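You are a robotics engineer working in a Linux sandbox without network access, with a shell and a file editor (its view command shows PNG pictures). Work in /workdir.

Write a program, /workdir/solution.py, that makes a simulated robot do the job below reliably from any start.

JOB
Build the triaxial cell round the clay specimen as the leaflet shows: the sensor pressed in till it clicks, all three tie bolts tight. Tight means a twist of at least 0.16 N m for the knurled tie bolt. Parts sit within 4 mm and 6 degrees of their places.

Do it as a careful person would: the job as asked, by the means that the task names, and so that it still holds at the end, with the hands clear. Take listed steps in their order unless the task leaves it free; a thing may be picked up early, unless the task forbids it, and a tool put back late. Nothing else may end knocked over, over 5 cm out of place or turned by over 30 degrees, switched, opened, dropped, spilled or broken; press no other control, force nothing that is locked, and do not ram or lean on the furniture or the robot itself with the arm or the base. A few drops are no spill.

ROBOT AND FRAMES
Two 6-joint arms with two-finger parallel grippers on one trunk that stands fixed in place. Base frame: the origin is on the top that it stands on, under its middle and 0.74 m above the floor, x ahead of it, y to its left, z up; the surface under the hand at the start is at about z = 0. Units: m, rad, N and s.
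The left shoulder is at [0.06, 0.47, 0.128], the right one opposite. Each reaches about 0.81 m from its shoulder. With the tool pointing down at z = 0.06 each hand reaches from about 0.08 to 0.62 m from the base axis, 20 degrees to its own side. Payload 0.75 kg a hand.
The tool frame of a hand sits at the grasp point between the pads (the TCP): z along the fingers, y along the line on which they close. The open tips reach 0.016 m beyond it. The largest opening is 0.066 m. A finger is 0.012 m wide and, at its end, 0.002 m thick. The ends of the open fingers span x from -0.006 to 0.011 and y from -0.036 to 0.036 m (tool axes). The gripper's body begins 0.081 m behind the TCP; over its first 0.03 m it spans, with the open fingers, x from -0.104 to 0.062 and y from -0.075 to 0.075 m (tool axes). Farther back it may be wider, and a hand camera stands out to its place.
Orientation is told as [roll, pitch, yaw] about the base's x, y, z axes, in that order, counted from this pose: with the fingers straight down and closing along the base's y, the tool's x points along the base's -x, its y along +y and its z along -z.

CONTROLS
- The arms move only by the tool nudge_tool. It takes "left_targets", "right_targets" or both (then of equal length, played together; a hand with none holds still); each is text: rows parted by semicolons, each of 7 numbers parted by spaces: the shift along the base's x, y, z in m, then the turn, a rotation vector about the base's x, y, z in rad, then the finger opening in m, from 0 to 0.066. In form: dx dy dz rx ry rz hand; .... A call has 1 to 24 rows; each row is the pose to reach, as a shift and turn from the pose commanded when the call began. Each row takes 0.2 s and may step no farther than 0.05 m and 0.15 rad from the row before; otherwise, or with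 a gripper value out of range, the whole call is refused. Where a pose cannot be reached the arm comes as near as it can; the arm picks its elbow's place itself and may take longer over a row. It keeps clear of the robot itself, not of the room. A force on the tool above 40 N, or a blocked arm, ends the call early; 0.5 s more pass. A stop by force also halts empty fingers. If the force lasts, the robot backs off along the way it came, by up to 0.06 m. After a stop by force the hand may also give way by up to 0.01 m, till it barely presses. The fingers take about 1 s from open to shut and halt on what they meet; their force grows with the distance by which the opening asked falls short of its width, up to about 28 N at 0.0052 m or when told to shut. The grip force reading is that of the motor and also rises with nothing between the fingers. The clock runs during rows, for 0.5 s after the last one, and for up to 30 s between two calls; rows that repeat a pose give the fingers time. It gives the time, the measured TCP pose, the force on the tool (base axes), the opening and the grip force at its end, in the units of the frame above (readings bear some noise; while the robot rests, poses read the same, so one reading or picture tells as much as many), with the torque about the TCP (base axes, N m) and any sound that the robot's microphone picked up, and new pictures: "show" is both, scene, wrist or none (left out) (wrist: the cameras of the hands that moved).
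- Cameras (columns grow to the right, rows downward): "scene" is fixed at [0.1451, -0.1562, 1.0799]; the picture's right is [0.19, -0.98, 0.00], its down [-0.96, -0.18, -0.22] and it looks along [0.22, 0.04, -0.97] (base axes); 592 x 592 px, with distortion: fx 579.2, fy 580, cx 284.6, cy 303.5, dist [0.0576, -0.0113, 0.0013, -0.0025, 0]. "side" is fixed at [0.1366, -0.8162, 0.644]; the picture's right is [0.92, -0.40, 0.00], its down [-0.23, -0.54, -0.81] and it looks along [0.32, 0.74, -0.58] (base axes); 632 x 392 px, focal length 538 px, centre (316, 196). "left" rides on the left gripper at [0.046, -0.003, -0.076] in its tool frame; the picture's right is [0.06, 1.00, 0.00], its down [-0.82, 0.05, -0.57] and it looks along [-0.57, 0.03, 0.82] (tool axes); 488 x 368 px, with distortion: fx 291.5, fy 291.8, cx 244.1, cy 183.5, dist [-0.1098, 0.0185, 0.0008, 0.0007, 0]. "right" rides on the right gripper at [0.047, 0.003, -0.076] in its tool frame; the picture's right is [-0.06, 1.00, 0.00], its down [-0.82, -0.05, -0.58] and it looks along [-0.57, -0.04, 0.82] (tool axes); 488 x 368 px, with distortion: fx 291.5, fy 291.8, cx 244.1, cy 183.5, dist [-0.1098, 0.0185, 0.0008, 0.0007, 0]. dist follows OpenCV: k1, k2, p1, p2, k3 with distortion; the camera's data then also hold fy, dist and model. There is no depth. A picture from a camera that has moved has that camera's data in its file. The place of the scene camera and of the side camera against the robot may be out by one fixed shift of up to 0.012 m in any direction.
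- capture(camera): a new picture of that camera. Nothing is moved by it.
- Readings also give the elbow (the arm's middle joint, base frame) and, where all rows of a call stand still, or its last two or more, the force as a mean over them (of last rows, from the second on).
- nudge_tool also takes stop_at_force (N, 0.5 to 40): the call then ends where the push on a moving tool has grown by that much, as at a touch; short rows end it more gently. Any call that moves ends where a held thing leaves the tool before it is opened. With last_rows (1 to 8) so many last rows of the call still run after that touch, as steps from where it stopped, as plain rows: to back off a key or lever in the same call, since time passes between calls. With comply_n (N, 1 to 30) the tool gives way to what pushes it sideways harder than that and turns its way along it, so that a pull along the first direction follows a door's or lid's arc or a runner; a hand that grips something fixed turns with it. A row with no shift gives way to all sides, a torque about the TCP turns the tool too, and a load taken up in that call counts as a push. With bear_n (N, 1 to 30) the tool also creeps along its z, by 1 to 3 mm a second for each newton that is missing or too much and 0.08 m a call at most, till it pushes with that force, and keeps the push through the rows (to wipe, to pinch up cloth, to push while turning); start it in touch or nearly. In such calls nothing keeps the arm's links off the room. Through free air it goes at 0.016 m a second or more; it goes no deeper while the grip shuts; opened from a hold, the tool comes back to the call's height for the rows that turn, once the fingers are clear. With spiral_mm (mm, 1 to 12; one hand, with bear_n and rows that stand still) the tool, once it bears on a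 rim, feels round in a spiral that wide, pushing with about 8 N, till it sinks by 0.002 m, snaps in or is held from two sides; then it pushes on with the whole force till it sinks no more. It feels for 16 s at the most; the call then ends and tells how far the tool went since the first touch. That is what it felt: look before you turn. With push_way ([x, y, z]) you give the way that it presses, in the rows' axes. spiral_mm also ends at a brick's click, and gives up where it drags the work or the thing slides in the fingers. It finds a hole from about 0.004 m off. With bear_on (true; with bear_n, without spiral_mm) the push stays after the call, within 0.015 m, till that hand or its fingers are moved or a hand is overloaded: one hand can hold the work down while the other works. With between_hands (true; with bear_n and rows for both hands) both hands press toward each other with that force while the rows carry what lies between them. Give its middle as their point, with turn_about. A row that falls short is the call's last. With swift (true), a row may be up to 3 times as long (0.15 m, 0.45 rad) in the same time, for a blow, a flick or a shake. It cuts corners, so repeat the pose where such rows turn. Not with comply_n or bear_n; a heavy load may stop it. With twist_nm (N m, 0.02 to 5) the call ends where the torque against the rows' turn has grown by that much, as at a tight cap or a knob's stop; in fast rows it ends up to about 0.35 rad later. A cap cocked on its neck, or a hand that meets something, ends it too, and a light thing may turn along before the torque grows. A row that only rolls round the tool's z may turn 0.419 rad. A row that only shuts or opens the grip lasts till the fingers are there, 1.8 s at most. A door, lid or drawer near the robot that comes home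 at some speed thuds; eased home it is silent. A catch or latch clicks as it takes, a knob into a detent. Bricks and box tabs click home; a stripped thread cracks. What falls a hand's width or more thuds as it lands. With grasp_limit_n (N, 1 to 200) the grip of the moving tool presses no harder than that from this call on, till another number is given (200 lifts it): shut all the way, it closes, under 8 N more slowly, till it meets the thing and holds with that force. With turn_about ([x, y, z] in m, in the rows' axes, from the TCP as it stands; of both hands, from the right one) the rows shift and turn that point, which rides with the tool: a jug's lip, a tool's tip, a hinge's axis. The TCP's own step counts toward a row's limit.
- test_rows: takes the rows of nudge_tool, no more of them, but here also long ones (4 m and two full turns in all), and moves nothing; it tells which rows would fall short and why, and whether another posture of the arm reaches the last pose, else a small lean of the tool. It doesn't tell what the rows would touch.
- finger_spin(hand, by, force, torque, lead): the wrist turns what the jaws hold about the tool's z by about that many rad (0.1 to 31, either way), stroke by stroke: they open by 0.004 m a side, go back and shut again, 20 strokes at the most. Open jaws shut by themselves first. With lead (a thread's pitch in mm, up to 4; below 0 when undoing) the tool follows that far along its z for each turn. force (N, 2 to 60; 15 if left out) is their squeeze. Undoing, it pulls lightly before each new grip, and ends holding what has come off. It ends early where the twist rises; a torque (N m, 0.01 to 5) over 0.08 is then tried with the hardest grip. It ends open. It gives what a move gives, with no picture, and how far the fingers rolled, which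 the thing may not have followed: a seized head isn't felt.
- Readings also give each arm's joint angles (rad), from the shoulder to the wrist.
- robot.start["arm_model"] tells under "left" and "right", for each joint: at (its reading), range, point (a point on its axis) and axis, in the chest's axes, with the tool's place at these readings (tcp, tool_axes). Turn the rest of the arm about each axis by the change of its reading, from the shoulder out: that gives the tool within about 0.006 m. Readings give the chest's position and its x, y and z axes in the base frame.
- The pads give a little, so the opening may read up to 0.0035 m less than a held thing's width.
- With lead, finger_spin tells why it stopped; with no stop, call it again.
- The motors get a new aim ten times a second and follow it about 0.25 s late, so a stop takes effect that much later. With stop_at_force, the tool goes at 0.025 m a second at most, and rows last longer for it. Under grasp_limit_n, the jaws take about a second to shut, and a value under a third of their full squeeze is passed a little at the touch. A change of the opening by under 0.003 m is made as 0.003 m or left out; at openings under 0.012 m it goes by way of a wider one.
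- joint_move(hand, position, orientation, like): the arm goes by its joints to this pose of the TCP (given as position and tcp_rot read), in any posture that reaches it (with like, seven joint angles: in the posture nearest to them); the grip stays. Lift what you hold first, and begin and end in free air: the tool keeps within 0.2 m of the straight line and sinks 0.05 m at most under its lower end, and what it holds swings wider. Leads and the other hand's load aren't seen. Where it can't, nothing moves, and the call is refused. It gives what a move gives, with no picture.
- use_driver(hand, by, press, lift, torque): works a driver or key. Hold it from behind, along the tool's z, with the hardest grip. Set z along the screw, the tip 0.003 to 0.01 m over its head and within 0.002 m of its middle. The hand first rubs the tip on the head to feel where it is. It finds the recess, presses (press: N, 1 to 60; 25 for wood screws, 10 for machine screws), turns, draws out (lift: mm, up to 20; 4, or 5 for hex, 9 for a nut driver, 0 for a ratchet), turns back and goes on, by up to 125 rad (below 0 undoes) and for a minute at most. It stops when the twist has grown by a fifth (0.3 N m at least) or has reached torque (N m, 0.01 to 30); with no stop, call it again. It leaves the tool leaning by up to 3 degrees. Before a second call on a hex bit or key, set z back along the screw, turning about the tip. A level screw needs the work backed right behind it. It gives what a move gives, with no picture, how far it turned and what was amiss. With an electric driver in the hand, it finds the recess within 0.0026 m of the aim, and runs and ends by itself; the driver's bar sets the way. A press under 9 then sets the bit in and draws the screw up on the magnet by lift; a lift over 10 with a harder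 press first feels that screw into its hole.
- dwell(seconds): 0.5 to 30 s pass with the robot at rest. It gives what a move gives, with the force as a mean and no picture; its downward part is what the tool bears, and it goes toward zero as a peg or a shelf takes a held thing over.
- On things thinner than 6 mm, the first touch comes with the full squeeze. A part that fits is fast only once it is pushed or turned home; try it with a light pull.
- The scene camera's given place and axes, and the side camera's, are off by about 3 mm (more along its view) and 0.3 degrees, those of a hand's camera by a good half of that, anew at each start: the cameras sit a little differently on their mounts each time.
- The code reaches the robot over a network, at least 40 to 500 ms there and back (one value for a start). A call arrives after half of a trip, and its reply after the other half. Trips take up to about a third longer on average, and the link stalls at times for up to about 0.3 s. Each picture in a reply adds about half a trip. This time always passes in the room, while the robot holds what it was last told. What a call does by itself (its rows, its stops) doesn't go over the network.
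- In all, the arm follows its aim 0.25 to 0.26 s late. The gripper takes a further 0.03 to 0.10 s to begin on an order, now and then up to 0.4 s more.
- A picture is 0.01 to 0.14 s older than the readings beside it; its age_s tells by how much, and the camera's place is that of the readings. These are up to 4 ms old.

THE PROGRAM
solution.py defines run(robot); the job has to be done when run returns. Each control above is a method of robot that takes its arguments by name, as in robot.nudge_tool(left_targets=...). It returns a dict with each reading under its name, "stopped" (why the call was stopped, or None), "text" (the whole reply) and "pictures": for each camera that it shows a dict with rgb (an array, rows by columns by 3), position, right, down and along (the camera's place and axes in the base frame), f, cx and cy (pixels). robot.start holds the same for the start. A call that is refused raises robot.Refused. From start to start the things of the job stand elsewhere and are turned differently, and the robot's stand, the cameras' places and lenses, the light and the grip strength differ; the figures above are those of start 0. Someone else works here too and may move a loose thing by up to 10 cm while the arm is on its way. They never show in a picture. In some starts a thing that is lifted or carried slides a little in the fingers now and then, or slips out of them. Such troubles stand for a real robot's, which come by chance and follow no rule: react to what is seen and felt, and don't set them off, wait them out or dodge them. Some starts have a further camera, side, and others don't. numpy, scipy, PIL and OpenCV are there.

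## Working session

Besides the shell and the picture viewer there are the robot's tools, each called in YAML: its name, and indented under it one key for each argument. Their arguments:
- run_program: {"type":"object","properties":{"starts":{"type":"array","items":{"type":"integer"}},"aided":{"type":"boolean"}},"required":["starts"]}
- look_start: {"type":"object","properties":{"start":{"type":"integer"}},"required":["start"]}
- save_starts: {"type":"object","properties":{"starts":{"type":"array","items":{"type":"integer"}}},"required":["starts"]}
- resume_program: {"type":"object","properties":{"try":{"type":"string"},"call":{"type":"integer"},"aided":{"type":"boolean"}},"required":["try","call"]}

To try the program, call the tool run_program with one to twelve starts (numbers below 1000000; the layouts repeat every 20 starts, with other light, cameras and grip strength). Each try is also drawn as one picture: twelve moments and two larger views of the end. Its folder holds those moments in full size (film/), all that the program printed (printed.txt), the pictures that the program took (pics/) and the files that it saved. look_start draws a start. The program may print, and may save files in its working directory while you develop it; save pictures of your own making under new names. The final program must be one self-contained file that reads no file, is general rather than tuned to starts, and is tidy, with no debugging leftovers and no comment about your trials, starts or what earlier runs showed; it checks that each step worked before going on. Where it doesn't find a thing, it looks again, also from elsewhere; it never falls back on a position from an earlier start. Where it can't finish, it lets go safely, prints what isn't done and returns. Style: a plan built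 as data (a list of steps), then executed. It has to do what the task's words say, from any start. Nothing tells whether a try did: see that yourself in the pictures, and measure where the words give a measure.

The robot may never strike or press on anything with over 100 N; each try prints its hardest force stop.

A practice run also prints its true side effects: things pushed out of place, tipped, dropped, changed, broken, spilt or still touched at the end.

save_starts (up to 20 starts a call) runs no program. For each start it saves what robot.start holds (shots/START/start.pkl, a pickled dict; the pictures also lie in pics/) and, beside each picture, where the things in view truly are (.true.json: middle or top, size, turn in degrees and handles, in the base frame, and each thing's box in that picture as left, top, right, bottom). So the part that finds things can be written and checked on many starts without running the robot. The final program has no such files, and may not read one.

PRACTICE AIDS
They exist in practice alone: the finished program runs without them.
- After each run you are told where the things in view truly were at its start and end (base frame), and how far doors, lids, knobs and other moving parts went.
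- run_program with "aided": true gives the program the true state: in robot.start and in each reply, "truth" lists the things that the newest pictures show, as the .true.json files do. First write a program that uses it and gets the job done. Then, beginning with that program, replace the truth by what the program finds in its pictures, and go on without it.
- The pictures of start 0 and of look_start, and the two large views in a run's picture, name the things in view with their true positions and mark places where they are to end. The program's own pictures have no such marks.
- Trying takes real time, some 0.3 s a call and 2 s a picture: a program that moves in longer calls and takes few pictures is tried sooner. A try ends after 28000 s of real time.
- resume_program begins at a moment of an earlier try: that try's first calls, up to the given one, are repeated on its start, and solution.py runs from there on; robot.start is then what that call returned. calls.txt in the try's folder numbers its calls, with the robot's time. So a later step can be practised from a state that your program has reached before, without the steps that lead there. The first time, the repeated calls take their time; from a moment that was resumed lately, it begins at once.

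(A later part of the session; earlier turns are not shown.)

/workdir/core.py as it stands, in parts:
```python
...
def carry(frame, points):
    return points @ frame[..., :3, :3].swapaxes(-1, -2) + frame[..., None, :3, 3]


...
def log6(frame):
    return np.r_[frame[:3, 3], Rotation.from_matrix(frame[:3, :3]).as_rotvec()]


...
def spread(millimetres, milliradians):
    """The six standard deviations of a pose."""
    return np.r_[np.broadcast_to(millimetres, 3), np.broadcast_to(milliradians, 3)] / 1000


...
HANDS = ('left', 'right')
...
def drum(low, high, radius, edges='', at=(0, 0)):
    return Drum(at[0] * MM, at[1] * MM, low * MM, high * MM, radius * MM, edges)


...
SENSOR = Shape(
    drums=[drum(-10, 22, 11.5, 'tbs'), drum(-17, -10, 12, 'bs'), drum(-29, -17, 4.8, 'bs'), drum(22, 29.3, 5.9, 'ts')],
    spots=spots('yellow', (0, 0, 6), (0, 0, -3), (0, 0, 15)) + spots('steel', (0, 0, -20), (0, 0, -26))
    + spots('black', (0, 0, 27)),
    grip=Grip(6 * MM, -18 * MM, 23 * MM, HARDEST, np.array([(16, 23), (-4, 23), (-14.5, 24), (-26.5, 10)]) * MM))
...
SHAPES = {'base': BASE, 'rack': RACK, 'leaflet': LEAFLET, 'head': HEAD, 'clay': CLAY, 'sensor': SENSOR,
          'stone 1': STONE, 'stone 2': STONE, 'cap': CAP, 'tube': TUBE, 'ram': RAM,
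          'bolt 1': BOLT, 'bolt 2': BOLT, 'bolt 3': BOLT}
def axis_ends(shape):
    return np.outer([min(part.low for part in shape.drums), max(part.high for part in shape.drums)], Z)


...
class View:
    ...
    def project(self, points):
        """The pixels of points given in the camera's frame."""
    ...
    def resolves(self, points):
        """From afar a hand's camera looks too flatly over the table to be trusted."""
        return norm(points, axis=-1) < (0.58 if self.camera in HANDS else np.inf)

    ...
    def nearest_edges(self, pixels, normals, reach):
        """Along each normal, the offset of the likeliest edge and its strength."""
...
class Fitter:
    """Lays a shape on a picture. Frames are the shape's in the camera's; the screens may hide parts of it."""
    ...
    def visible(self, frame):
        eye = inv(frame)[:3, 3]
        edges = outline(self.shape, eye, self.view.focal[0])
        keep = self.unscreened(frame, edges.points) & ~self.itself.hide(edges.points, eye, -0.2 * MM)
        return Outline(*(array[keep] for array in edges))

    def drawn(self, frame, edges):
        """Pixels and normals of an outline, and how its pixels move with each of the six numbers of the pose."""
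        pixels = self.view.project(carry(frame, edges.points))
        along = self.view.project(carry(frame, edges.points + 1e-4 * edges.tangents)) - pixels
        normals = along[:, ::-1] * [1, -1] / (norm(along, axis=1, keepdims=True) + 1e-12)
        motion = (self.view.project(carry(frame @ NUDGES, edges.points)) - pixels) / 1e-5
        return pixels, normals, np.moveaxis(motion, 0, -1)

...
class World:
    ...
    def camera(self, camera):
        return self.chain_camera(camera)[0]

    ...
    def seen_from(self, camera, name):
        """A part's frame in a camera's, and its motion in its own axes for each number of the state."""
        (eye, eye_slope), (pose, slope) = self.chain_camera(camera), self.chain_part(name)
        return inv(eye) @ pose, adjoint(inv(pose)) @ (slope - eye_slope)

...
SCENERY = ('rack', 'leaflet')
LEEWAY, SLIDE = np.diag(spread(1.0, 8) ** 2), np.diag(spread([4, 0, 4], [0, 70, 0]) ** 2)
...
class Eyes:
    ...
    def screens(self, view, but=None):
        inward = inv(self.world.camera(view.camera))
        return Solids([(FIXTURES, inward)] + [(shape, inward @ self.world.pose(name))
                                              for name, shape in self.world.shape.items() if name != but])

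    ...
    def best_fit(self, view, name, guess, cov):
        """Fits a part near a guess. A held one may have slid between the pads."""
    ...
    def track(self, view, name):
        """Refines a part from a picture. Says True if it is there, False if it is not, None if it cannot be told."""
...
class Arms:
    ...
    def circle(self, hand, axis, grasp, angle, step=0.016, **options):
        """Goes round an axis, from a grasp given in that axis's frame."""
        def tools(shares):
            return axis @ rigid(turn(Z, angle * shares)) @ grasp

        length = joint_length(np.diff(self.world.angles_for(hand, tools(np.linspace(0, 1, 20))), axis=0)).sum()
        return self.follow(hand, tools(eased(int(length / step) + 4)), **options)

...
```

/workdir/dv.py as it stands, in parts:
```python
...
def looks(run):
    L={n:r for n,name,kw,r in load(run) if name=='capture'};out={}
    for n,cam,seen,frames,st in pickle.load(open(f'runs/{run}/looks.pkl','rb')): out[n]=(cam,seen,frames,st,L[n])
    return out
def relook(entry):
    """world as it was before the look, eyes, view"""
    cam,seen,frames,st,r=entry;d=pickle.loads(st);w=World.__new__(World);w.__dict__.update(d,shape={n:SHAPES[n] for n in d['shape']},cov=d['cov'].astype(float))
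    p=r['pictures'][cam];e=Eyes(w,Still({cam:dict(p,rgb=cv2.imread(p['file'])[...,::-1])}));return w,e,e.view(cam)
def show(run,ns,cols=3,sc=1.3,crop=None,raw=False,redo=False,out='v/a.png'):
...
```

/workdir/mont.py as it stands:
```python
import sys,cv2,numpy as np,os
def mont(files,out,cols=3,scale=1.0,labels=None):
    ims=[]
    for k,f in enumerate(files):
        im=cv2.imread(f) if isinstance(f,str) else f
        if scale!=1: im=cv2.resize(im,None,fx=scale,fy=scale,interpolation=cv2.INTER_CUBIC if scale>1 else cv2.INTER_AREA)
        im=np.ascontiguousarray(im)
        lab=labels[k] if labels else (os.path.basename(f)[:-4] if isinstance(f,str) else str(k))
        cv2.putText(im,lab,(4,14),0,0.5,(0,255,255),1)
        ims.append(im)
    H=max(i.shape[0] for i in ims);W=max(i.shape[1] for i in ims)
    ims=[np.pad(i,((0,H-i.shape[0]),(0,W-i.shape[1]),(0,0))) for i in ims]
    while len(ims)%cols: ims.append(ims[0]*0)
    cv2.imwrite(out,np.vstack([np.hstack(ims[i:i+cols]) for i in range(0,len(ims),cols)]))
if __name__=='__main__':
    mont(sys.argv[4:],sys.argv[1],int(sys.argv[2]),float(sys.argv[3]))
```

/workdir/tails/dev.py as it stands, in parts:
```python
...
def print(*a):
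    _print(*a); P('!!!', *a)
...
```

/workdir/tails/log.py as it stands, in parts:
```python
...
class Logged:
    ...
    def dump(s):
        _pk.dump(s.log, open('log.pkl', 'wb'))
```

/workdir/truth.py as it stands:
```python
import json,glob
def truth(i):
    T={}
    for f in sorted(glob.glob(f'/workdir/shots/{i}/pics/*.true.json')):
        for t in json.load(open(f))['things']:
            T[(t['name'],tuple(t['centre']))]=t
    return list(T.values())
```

```bash
cd /workdir; cat > t9.py <<'E'
from dv import *
import sys
for run in sys.argv[1:]:
    K=looks(run)
    for n,ent in K.items():
        d=pickle.loads(ent[3]);names=[k for k in d['shape'] if d['holder'][k] in HANDS or (k=='tube' and d['holder'][k] is None and n>200)]
        if not names: continue
        w,e,v=relook(ent)
        for name in SHAPES:
            if name not in w.shape or name in SCENERY: continue
            if name not in names:
                if name=='base': e.track(v,name)
                continue
            guess,slope=w.seen_from(v.camera,name);cov=slope@w.cov@slope.T
            fit=v.resolves(guess[:3,3]) and e.best_fit(v,name,guess,cov)
            if not fit: continue
            pull=fit.weight@log6(inv(guess)@fit.frame)+fit.pull;weight=fit.weight+inv(LEEWAY)/100
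            s=pull@np.linalg.solve(weight+weight@cov@weight,pull)
            if s>30 and fit.support>.5:
                ends=axis_ends(SHAPES[name]);dd=(carry(inv(guess)@fit.frame,ends)-ends)*1000
                print(run[-3:],n,v.camera[0],name,w.holder[name],'s%.0f sup%.2f n%d'%(s,fit.support,fit.count),dd.ravel(),flush=True)
E
(timeout 550 python3 t9.py 023_start12{0,1,2,3,5} 023_start139 > /tmp/a.txt &  timeout 550 python3 t9.py 023_start12{6,7,8} 023_start13{0,4} > /tmp/b.txt; wait); cat /tmp/a.txt /tmp/b.txt | head -c 9000
```

```text
120 425 l bolt 3 right s48 sup0.87 n91 [-2.6 -1.2 -0.1 -0.5  1.7 -0.1]
122 276 l tube left s40 sup0.75 n51 [-0.5 -0.9 -1.4  0.2  0.7 -1.4]
122 313 l head left s1019 sup0.98 n164 [-0.  -2.4 -7.5 -0.1 -0.6 -7.5]
123 173 l clay left s30 sup0.94 n98 [-0.3  0.2  1.1  1.2 -0.4  1. ]
139 106 l sensor left s134 sup0.79 n155 [-3.3 -0.   4.6 -1.2  0.4  4.6]
139 107 r sensor left s47 sup0.75 n103 [ 2.8  0.6 -3.7  2.7  0.1 -3.7]
139 112 l sensor left s31 sup0.80 n154 [-2.3 -0.4  2.3 -1.6  0.   2.3]
139 120 l sensor left s96 sup0.78 n159 [-3.  -0.4  3.  -1.1  0.4  3. ]
139 121 r sensor left s42 sup0.77 n100 [ 2.6  0.6 -3.4  2.4  0.  -3.4]
139 126 l sensor left s37 sup0.79 n156 [-2.2 -0.4  2.6 -1.7  0.1  2.6]
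139 352 l tube None s44 sup0.79 n135 [-1.   1.3  3.  -0.2  0.4  3. ]
126 279 l tube right s182 sup0.97 n93 [-0.2 -7.   5.9 -7.5  0.1  5.5]
126 281 r tube right s145 sup0.77 n61 [ 3.  -0.6 -5.   5.4  4.8 -5.1]
126 285 l tube right s56 sup0.86 n56 [ 1.2  0.9  1.  -6.4  0.2  0.8]
126 287 r tube right s184 sup0.55 n97 [-0.3 -0.9 -6.5  4.7  3.9 -6.6]
126 288 l tube right s841 sup0.97 n93 [ 2.  -6.4 18.5 -5.9  1.1 18.1]
126 372 l tube right s129 sup0.63 n95 [  7.3  -2.2 -15.   14.4  -6.1 -15.3]
126 375 r tube right s40 sup0.59 n51 [-7.3 -2.5 -5.  -0.7  3.3 -5.3]
126 376 l tube right s31 sup0.79 n90 [-5.  -3.2 -2.7  1.8  1.9 -2.9]
126 465 r bolt 1 right s34 sup0.88 n108 [-0.8  2.5 -1.3 -0.2  0.  -1.3]
127 72 l sensor left s49 sup0.78 n152 [-1.9 -0.4  2.2 -0.2  0.3  2.2]
128 75 r sensor right s79 sup0.57 n145 [ 2.8  0.2 -0.7  2.5  0.4 -0.7]
128 80 r sensor right s73 sup0.73 n150 [-2.7  0.1  3.5 -1.6  0.1  3.5]
128 264 l tube left s37 sup0.65 n93 [-1.3 -0.4 -0.9  1.8 -0.8 -0.9]
128 446 l bolt 2 right s40 sup0.72 n94 [ 2.8  3.7 -2.5  2.3  3.8 -2.5]
128 456 l bolt 2 right s33 sup0.65 n98 [ 1.8  3.  -0.5 -0.2  2.7 -0.5]
130 197 l cap right s38 sup0.87 n15 [ 1.  -1.6  3.4  1.1 -1.7  3.4]
134 202 r cap left s35 sup0.88 n32 [-0.3  2.8  1.2 -0.3  3.   1.2]
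134 319 l bolt 1 right s66 sup0.88 n50 [-2.6 -2.   0.  -0.4 -0.2 -0. ]
134 366 r bolt 2 right s46 sup0.84 n126 [-1.7 -1.5 -0.3 -0.6  0.5 -0.3]
```

```bash
cd /workdir; python3 -c "
from dv import *
show('023_start139',[106,107,112],3,3.2,crop=('sensor',0,190),out='v/b1.png')
show('023_start128',[75,80,81],3,3.2,crop=('sensor',0,190),out='v/b2.png')
a,b=cv2.imread('v/b1.png'),cv2.imread('v/b2.png');cv2.imwrite('v/a.png',np.vstack([a,b]))"; ./dk 023_start139 "STEP 0" "STEP 1" | head -c 2500
```

```text
STEP 0 press in sensor call 46 cpu 21 mem 243| 47 S: be hd cy sr s1 s2 cp te rm b1 b2 b3|
TAKE sensor right cost 3.2 o32 [-56.2 14.1]| 50 R: sr b2 b3| 52 R: sr b2 b3| 54 R: sr| 56 grip r 0 -> 8.8 30.2| 58 R: sr| o[47.2 -233.6 43.5]~90.8| in hand vs plan [0.8 0.1 -0.4 4.1 1.1 -1.6]| 62 R: hd sr cp| 63 L: be sr te rm| o[-178.7 20.8 49.1]~91.1| 65 R: hd sr cp| 66 L: be sr te rm| o[-176.8 18.7 35.9]~91.1| 70 R: hd sr cp| 71 L: be sr te rm| o[-176.1 20. 33.1]~90.8| LOWER| 75 R: hd sr cp| 76 L: be sr te rm| o[-177.1 20.7 -13.9]~89.8| 77 grip r 37 -> 36.9 0.0| 79 R: hd sr cp| 80 L: be sr te rm| o[-177. 21.8 -14.8]~89.1|
TAKE sensor left cost 1.8 o45 [-62.8 36.6]| 84 L: sr| 86 L: sr| 88 L: sr| 90 grip l 0 -> 21.5 30.0| 92 L: sr| o[-177.5 22.7 33.6]~89.4| in hand vs plan [0.9 -0.1 0. 4.9 0.8 3.5]| 97 L: be sr| 98 R: be hd sr cp te| o[-1. 1.3 37.]~0.6| 100 L: be sr| 101 R: be hd sr cp te| o[-1.1 0.2 25.6]~0.5| 103 L: be sr| 104 R: be hd sr cp te| o[0.7 -0.2 15.8]~0.1| LOWER| 106 L: be sr| 107 R: be hd sr cp te| o[-0. -2.2 10.1]~0.9| 112 L: be sr| 113 R: be hd sr cp te| o[1.6 1.5 17.8]~1.1| 117 L: be sr| 118 R: be hd sr cp te| o[0. 0.8 17.1]~0.5| 120 L: be sr| 121 R: be hd sr cp te| o[-0.4 -1.4 9.4]~0.9| 126 L: be sr| 127 R: be hd sr cp te| o[1.3 0.5 18.3]~1.1| 131 L: be sr| 132 R: be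 hd sr cp te| o[-0. 2.3 13.1]~0.4| 135 L: be sr| 136 R: be hd sr cp te| o[-0.3 0.8 17.6]~0.5| 138 L: be sr| 139 R: be hd sr cp te| o[-0.5 -0.1 1.9]~0.3| 141 L: be sr| 142 R: be hd sr cp te| o[-0.4 0.6 0.4]~0.3| 143 grip l 37 -> 37.4 0.0| 145 L: be sr| 146 R: be hd sr s1 cp te| o[-0.5 0.2 -0.]~1.5|
STEP 1 stand stone 1 call 147 cpu 38 mem 268|
```

View /workdir/v/a.png

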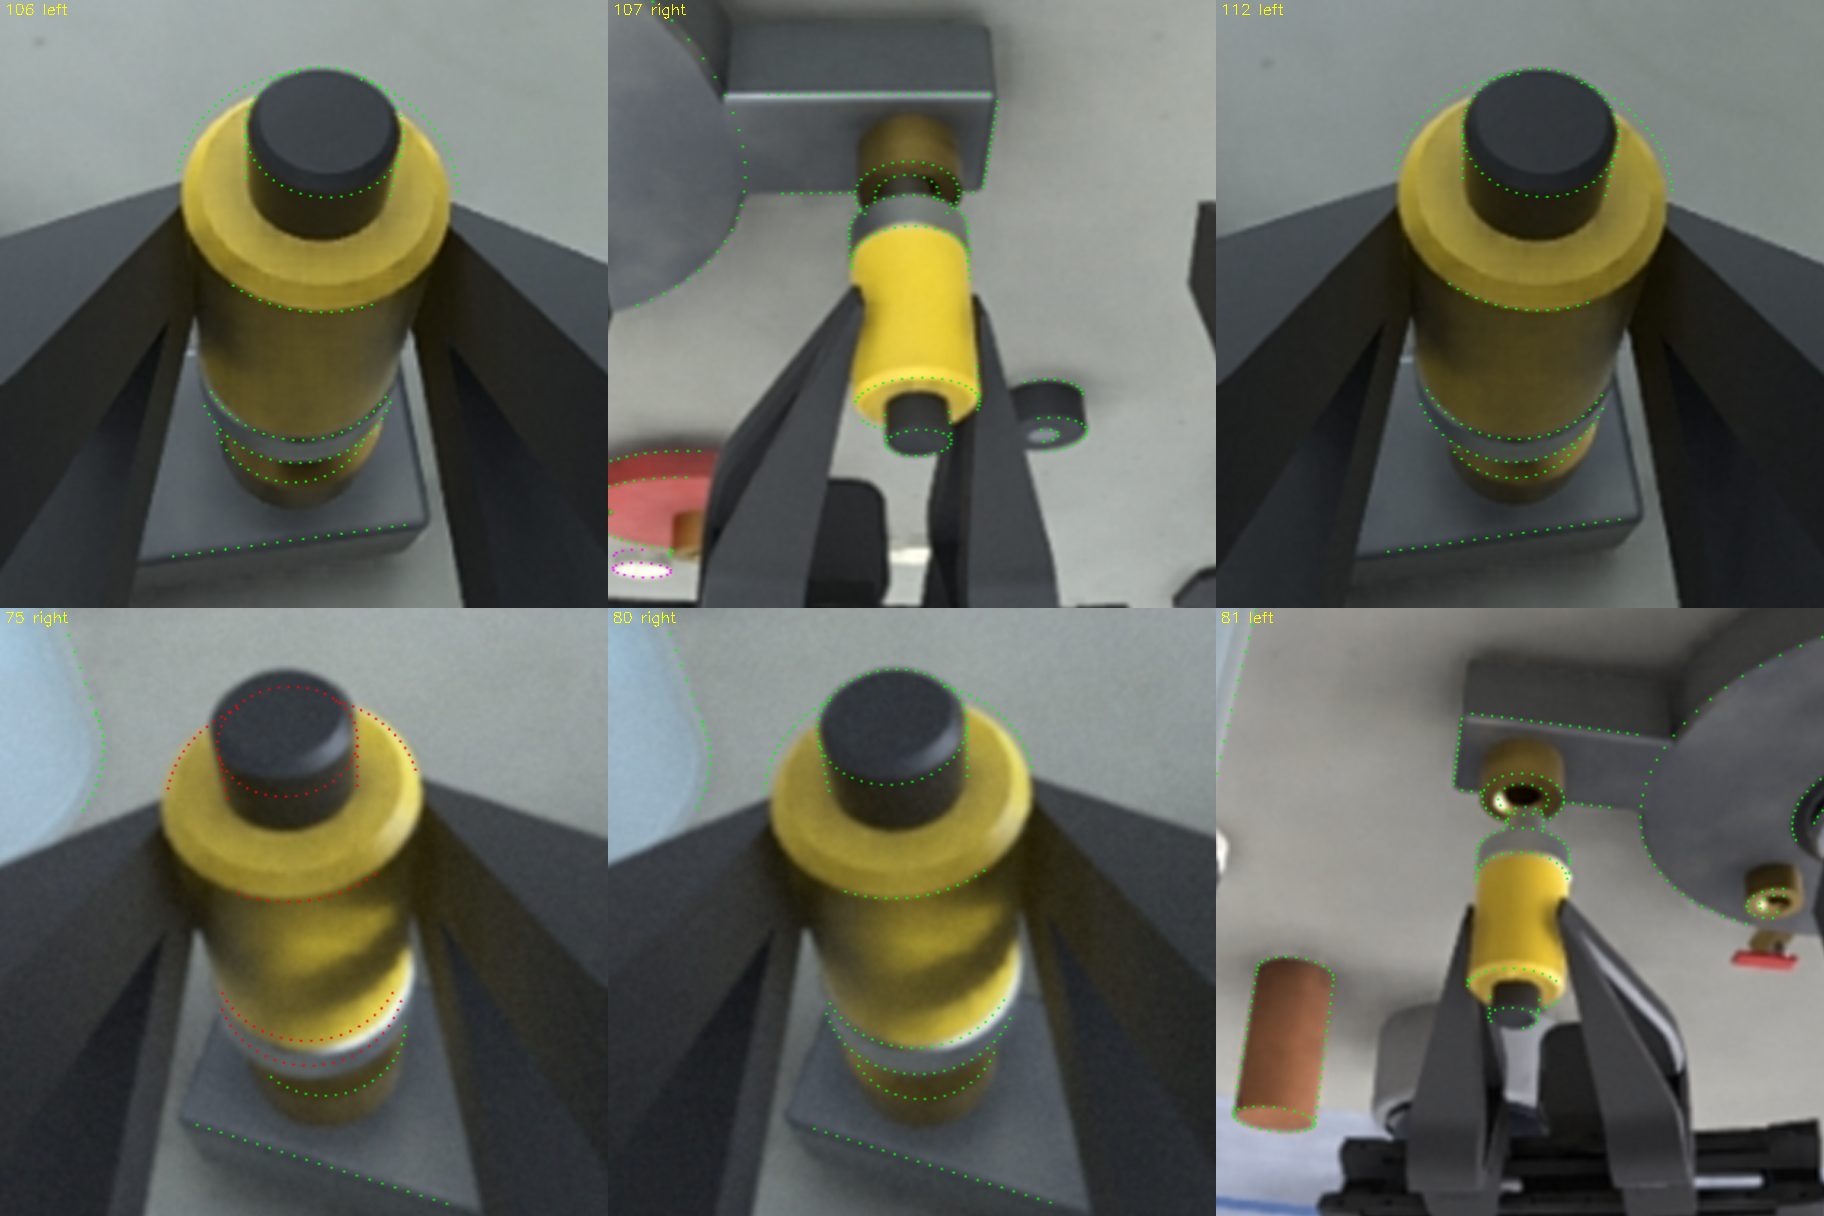

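```bash
cd /workdir; cat > t10.py <<'E'
from dv import *
import sys
V=[]
for s in (120,121,122,123,125,126,127,128,130,134,139):
    run='023_start%d'%s;K=looks(run);c=[]
    for n,ent in K.items():
        d=pickle.loads(ent[3])
        if d['holder'].get('sensor') in HANDS and ent[1].get('sensor'): c.append(n)
    for n in c[-6:-4]+c[:1]:
        w,e,v=relook(K[n]);V.append((run,n,v,e.screens(v,'sensor'),K[n][2]['sensor'],v.camera==w.holder['sensor']))
def shape(p):
    z1,z2,r2,z3,r3,z4,r4,zh,rh,rb=p
    return SENSOR._replace(drums=[drum(-10,z1,rb,'tbs'),drum(z1,z2,r2,'t'),drum(zh,-10,rh,'bs'),drum(-29,zh,4.8,'bs'),drum(z2,z3,r3,'tbs'),drum(z3,z4,r4,'t')])
def score(sh,ret=False):
    out=[]
    for run,n,v,sc,fr,own in V:
        F=Fitter(v,sh,sc);f=F.fit(fr,np.diag(spread(1.5,15)**2))
        if f is None: out.append(0);continue
        ed=F.visible(f.frame);px,nm,_=F.drawn(f.frame,ed);o,st=v.nearest_edges(px,nm,2)
        out.append(np.mean((st>3.5)*np.exp(-(o/0.9)**2)))
    return out if ret else np.mean(out)
print(len(V),'old',score(SENSOR),flush=True)
p=np.array([21,23,9.5,29,6,30,5,-17,12,11.5]);best=score(shape(p));print(best,flush=True)
for st in (0.6,0.3,0.3):
    for i in range(len(p)):
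        for d in (st,-st):
            while True:
                q=p.copy();q[i]+=d*(0.5 if i in(4,8,9) else 1);s=score(shape(q))
                if s>best+1e-3: p,best=q,s
                else: break
    print(np.round(p,2).tolist(),best,flush=True)
pickle.dump(p,open('/tmp/p.pkl','wb'))
ims=[]
for run,n,v,sc,fr,own in V[:12]:
    F=Fitter(v,shape(p),sc);f=F.fit(fr,np.diag(spread(1.5,15)**2));k=2.4 if own else 4.5
    im=cv2.resize(v.rgb[...,::-1].astype(np.uint8),None,fx=k,fy=k,interpolation=cv2.INTER_CUBIC)
    for u in v.project(carry(f.frame,F.visible(f.frame).points)): cv2.circle(im,tuple(np.round(((u+.5)*k-.5)*16).astype(int)),12,(0,255,0),-1,cv2.LINE_AA,4)
    u=v.project(f.frame[None,:3,3])[0];ims.append(cv2.getRectSubPix(im,(440,440),tuple(map(float,(u+.5)*k-.5))))
mont(ims,'v/a.png',4,1,['%s %d'%(r[-3:],n) for r,n,*_ in V[:12]])
E
timeout 570 python3 t10.py
```

```text
33 old 0.6371619516983261
0.6306895117195384
[20.4, 22.4, 10.1, 29.0, 6.0, 30.0, 5.0, -17.0, 12.0, 11.5] 0.7141907340668632
[20.7, 22.1, 10.1, 29.0, 6.0, 30.0, 5.0, -17.0, 12.0, 11.5] 0.728619166194057
[20.4, 22.1, 10.1, 29.0, 6.0, 30.0, 5.0, -17.0, 12.0, 11.5] 0.7387535851519886
```

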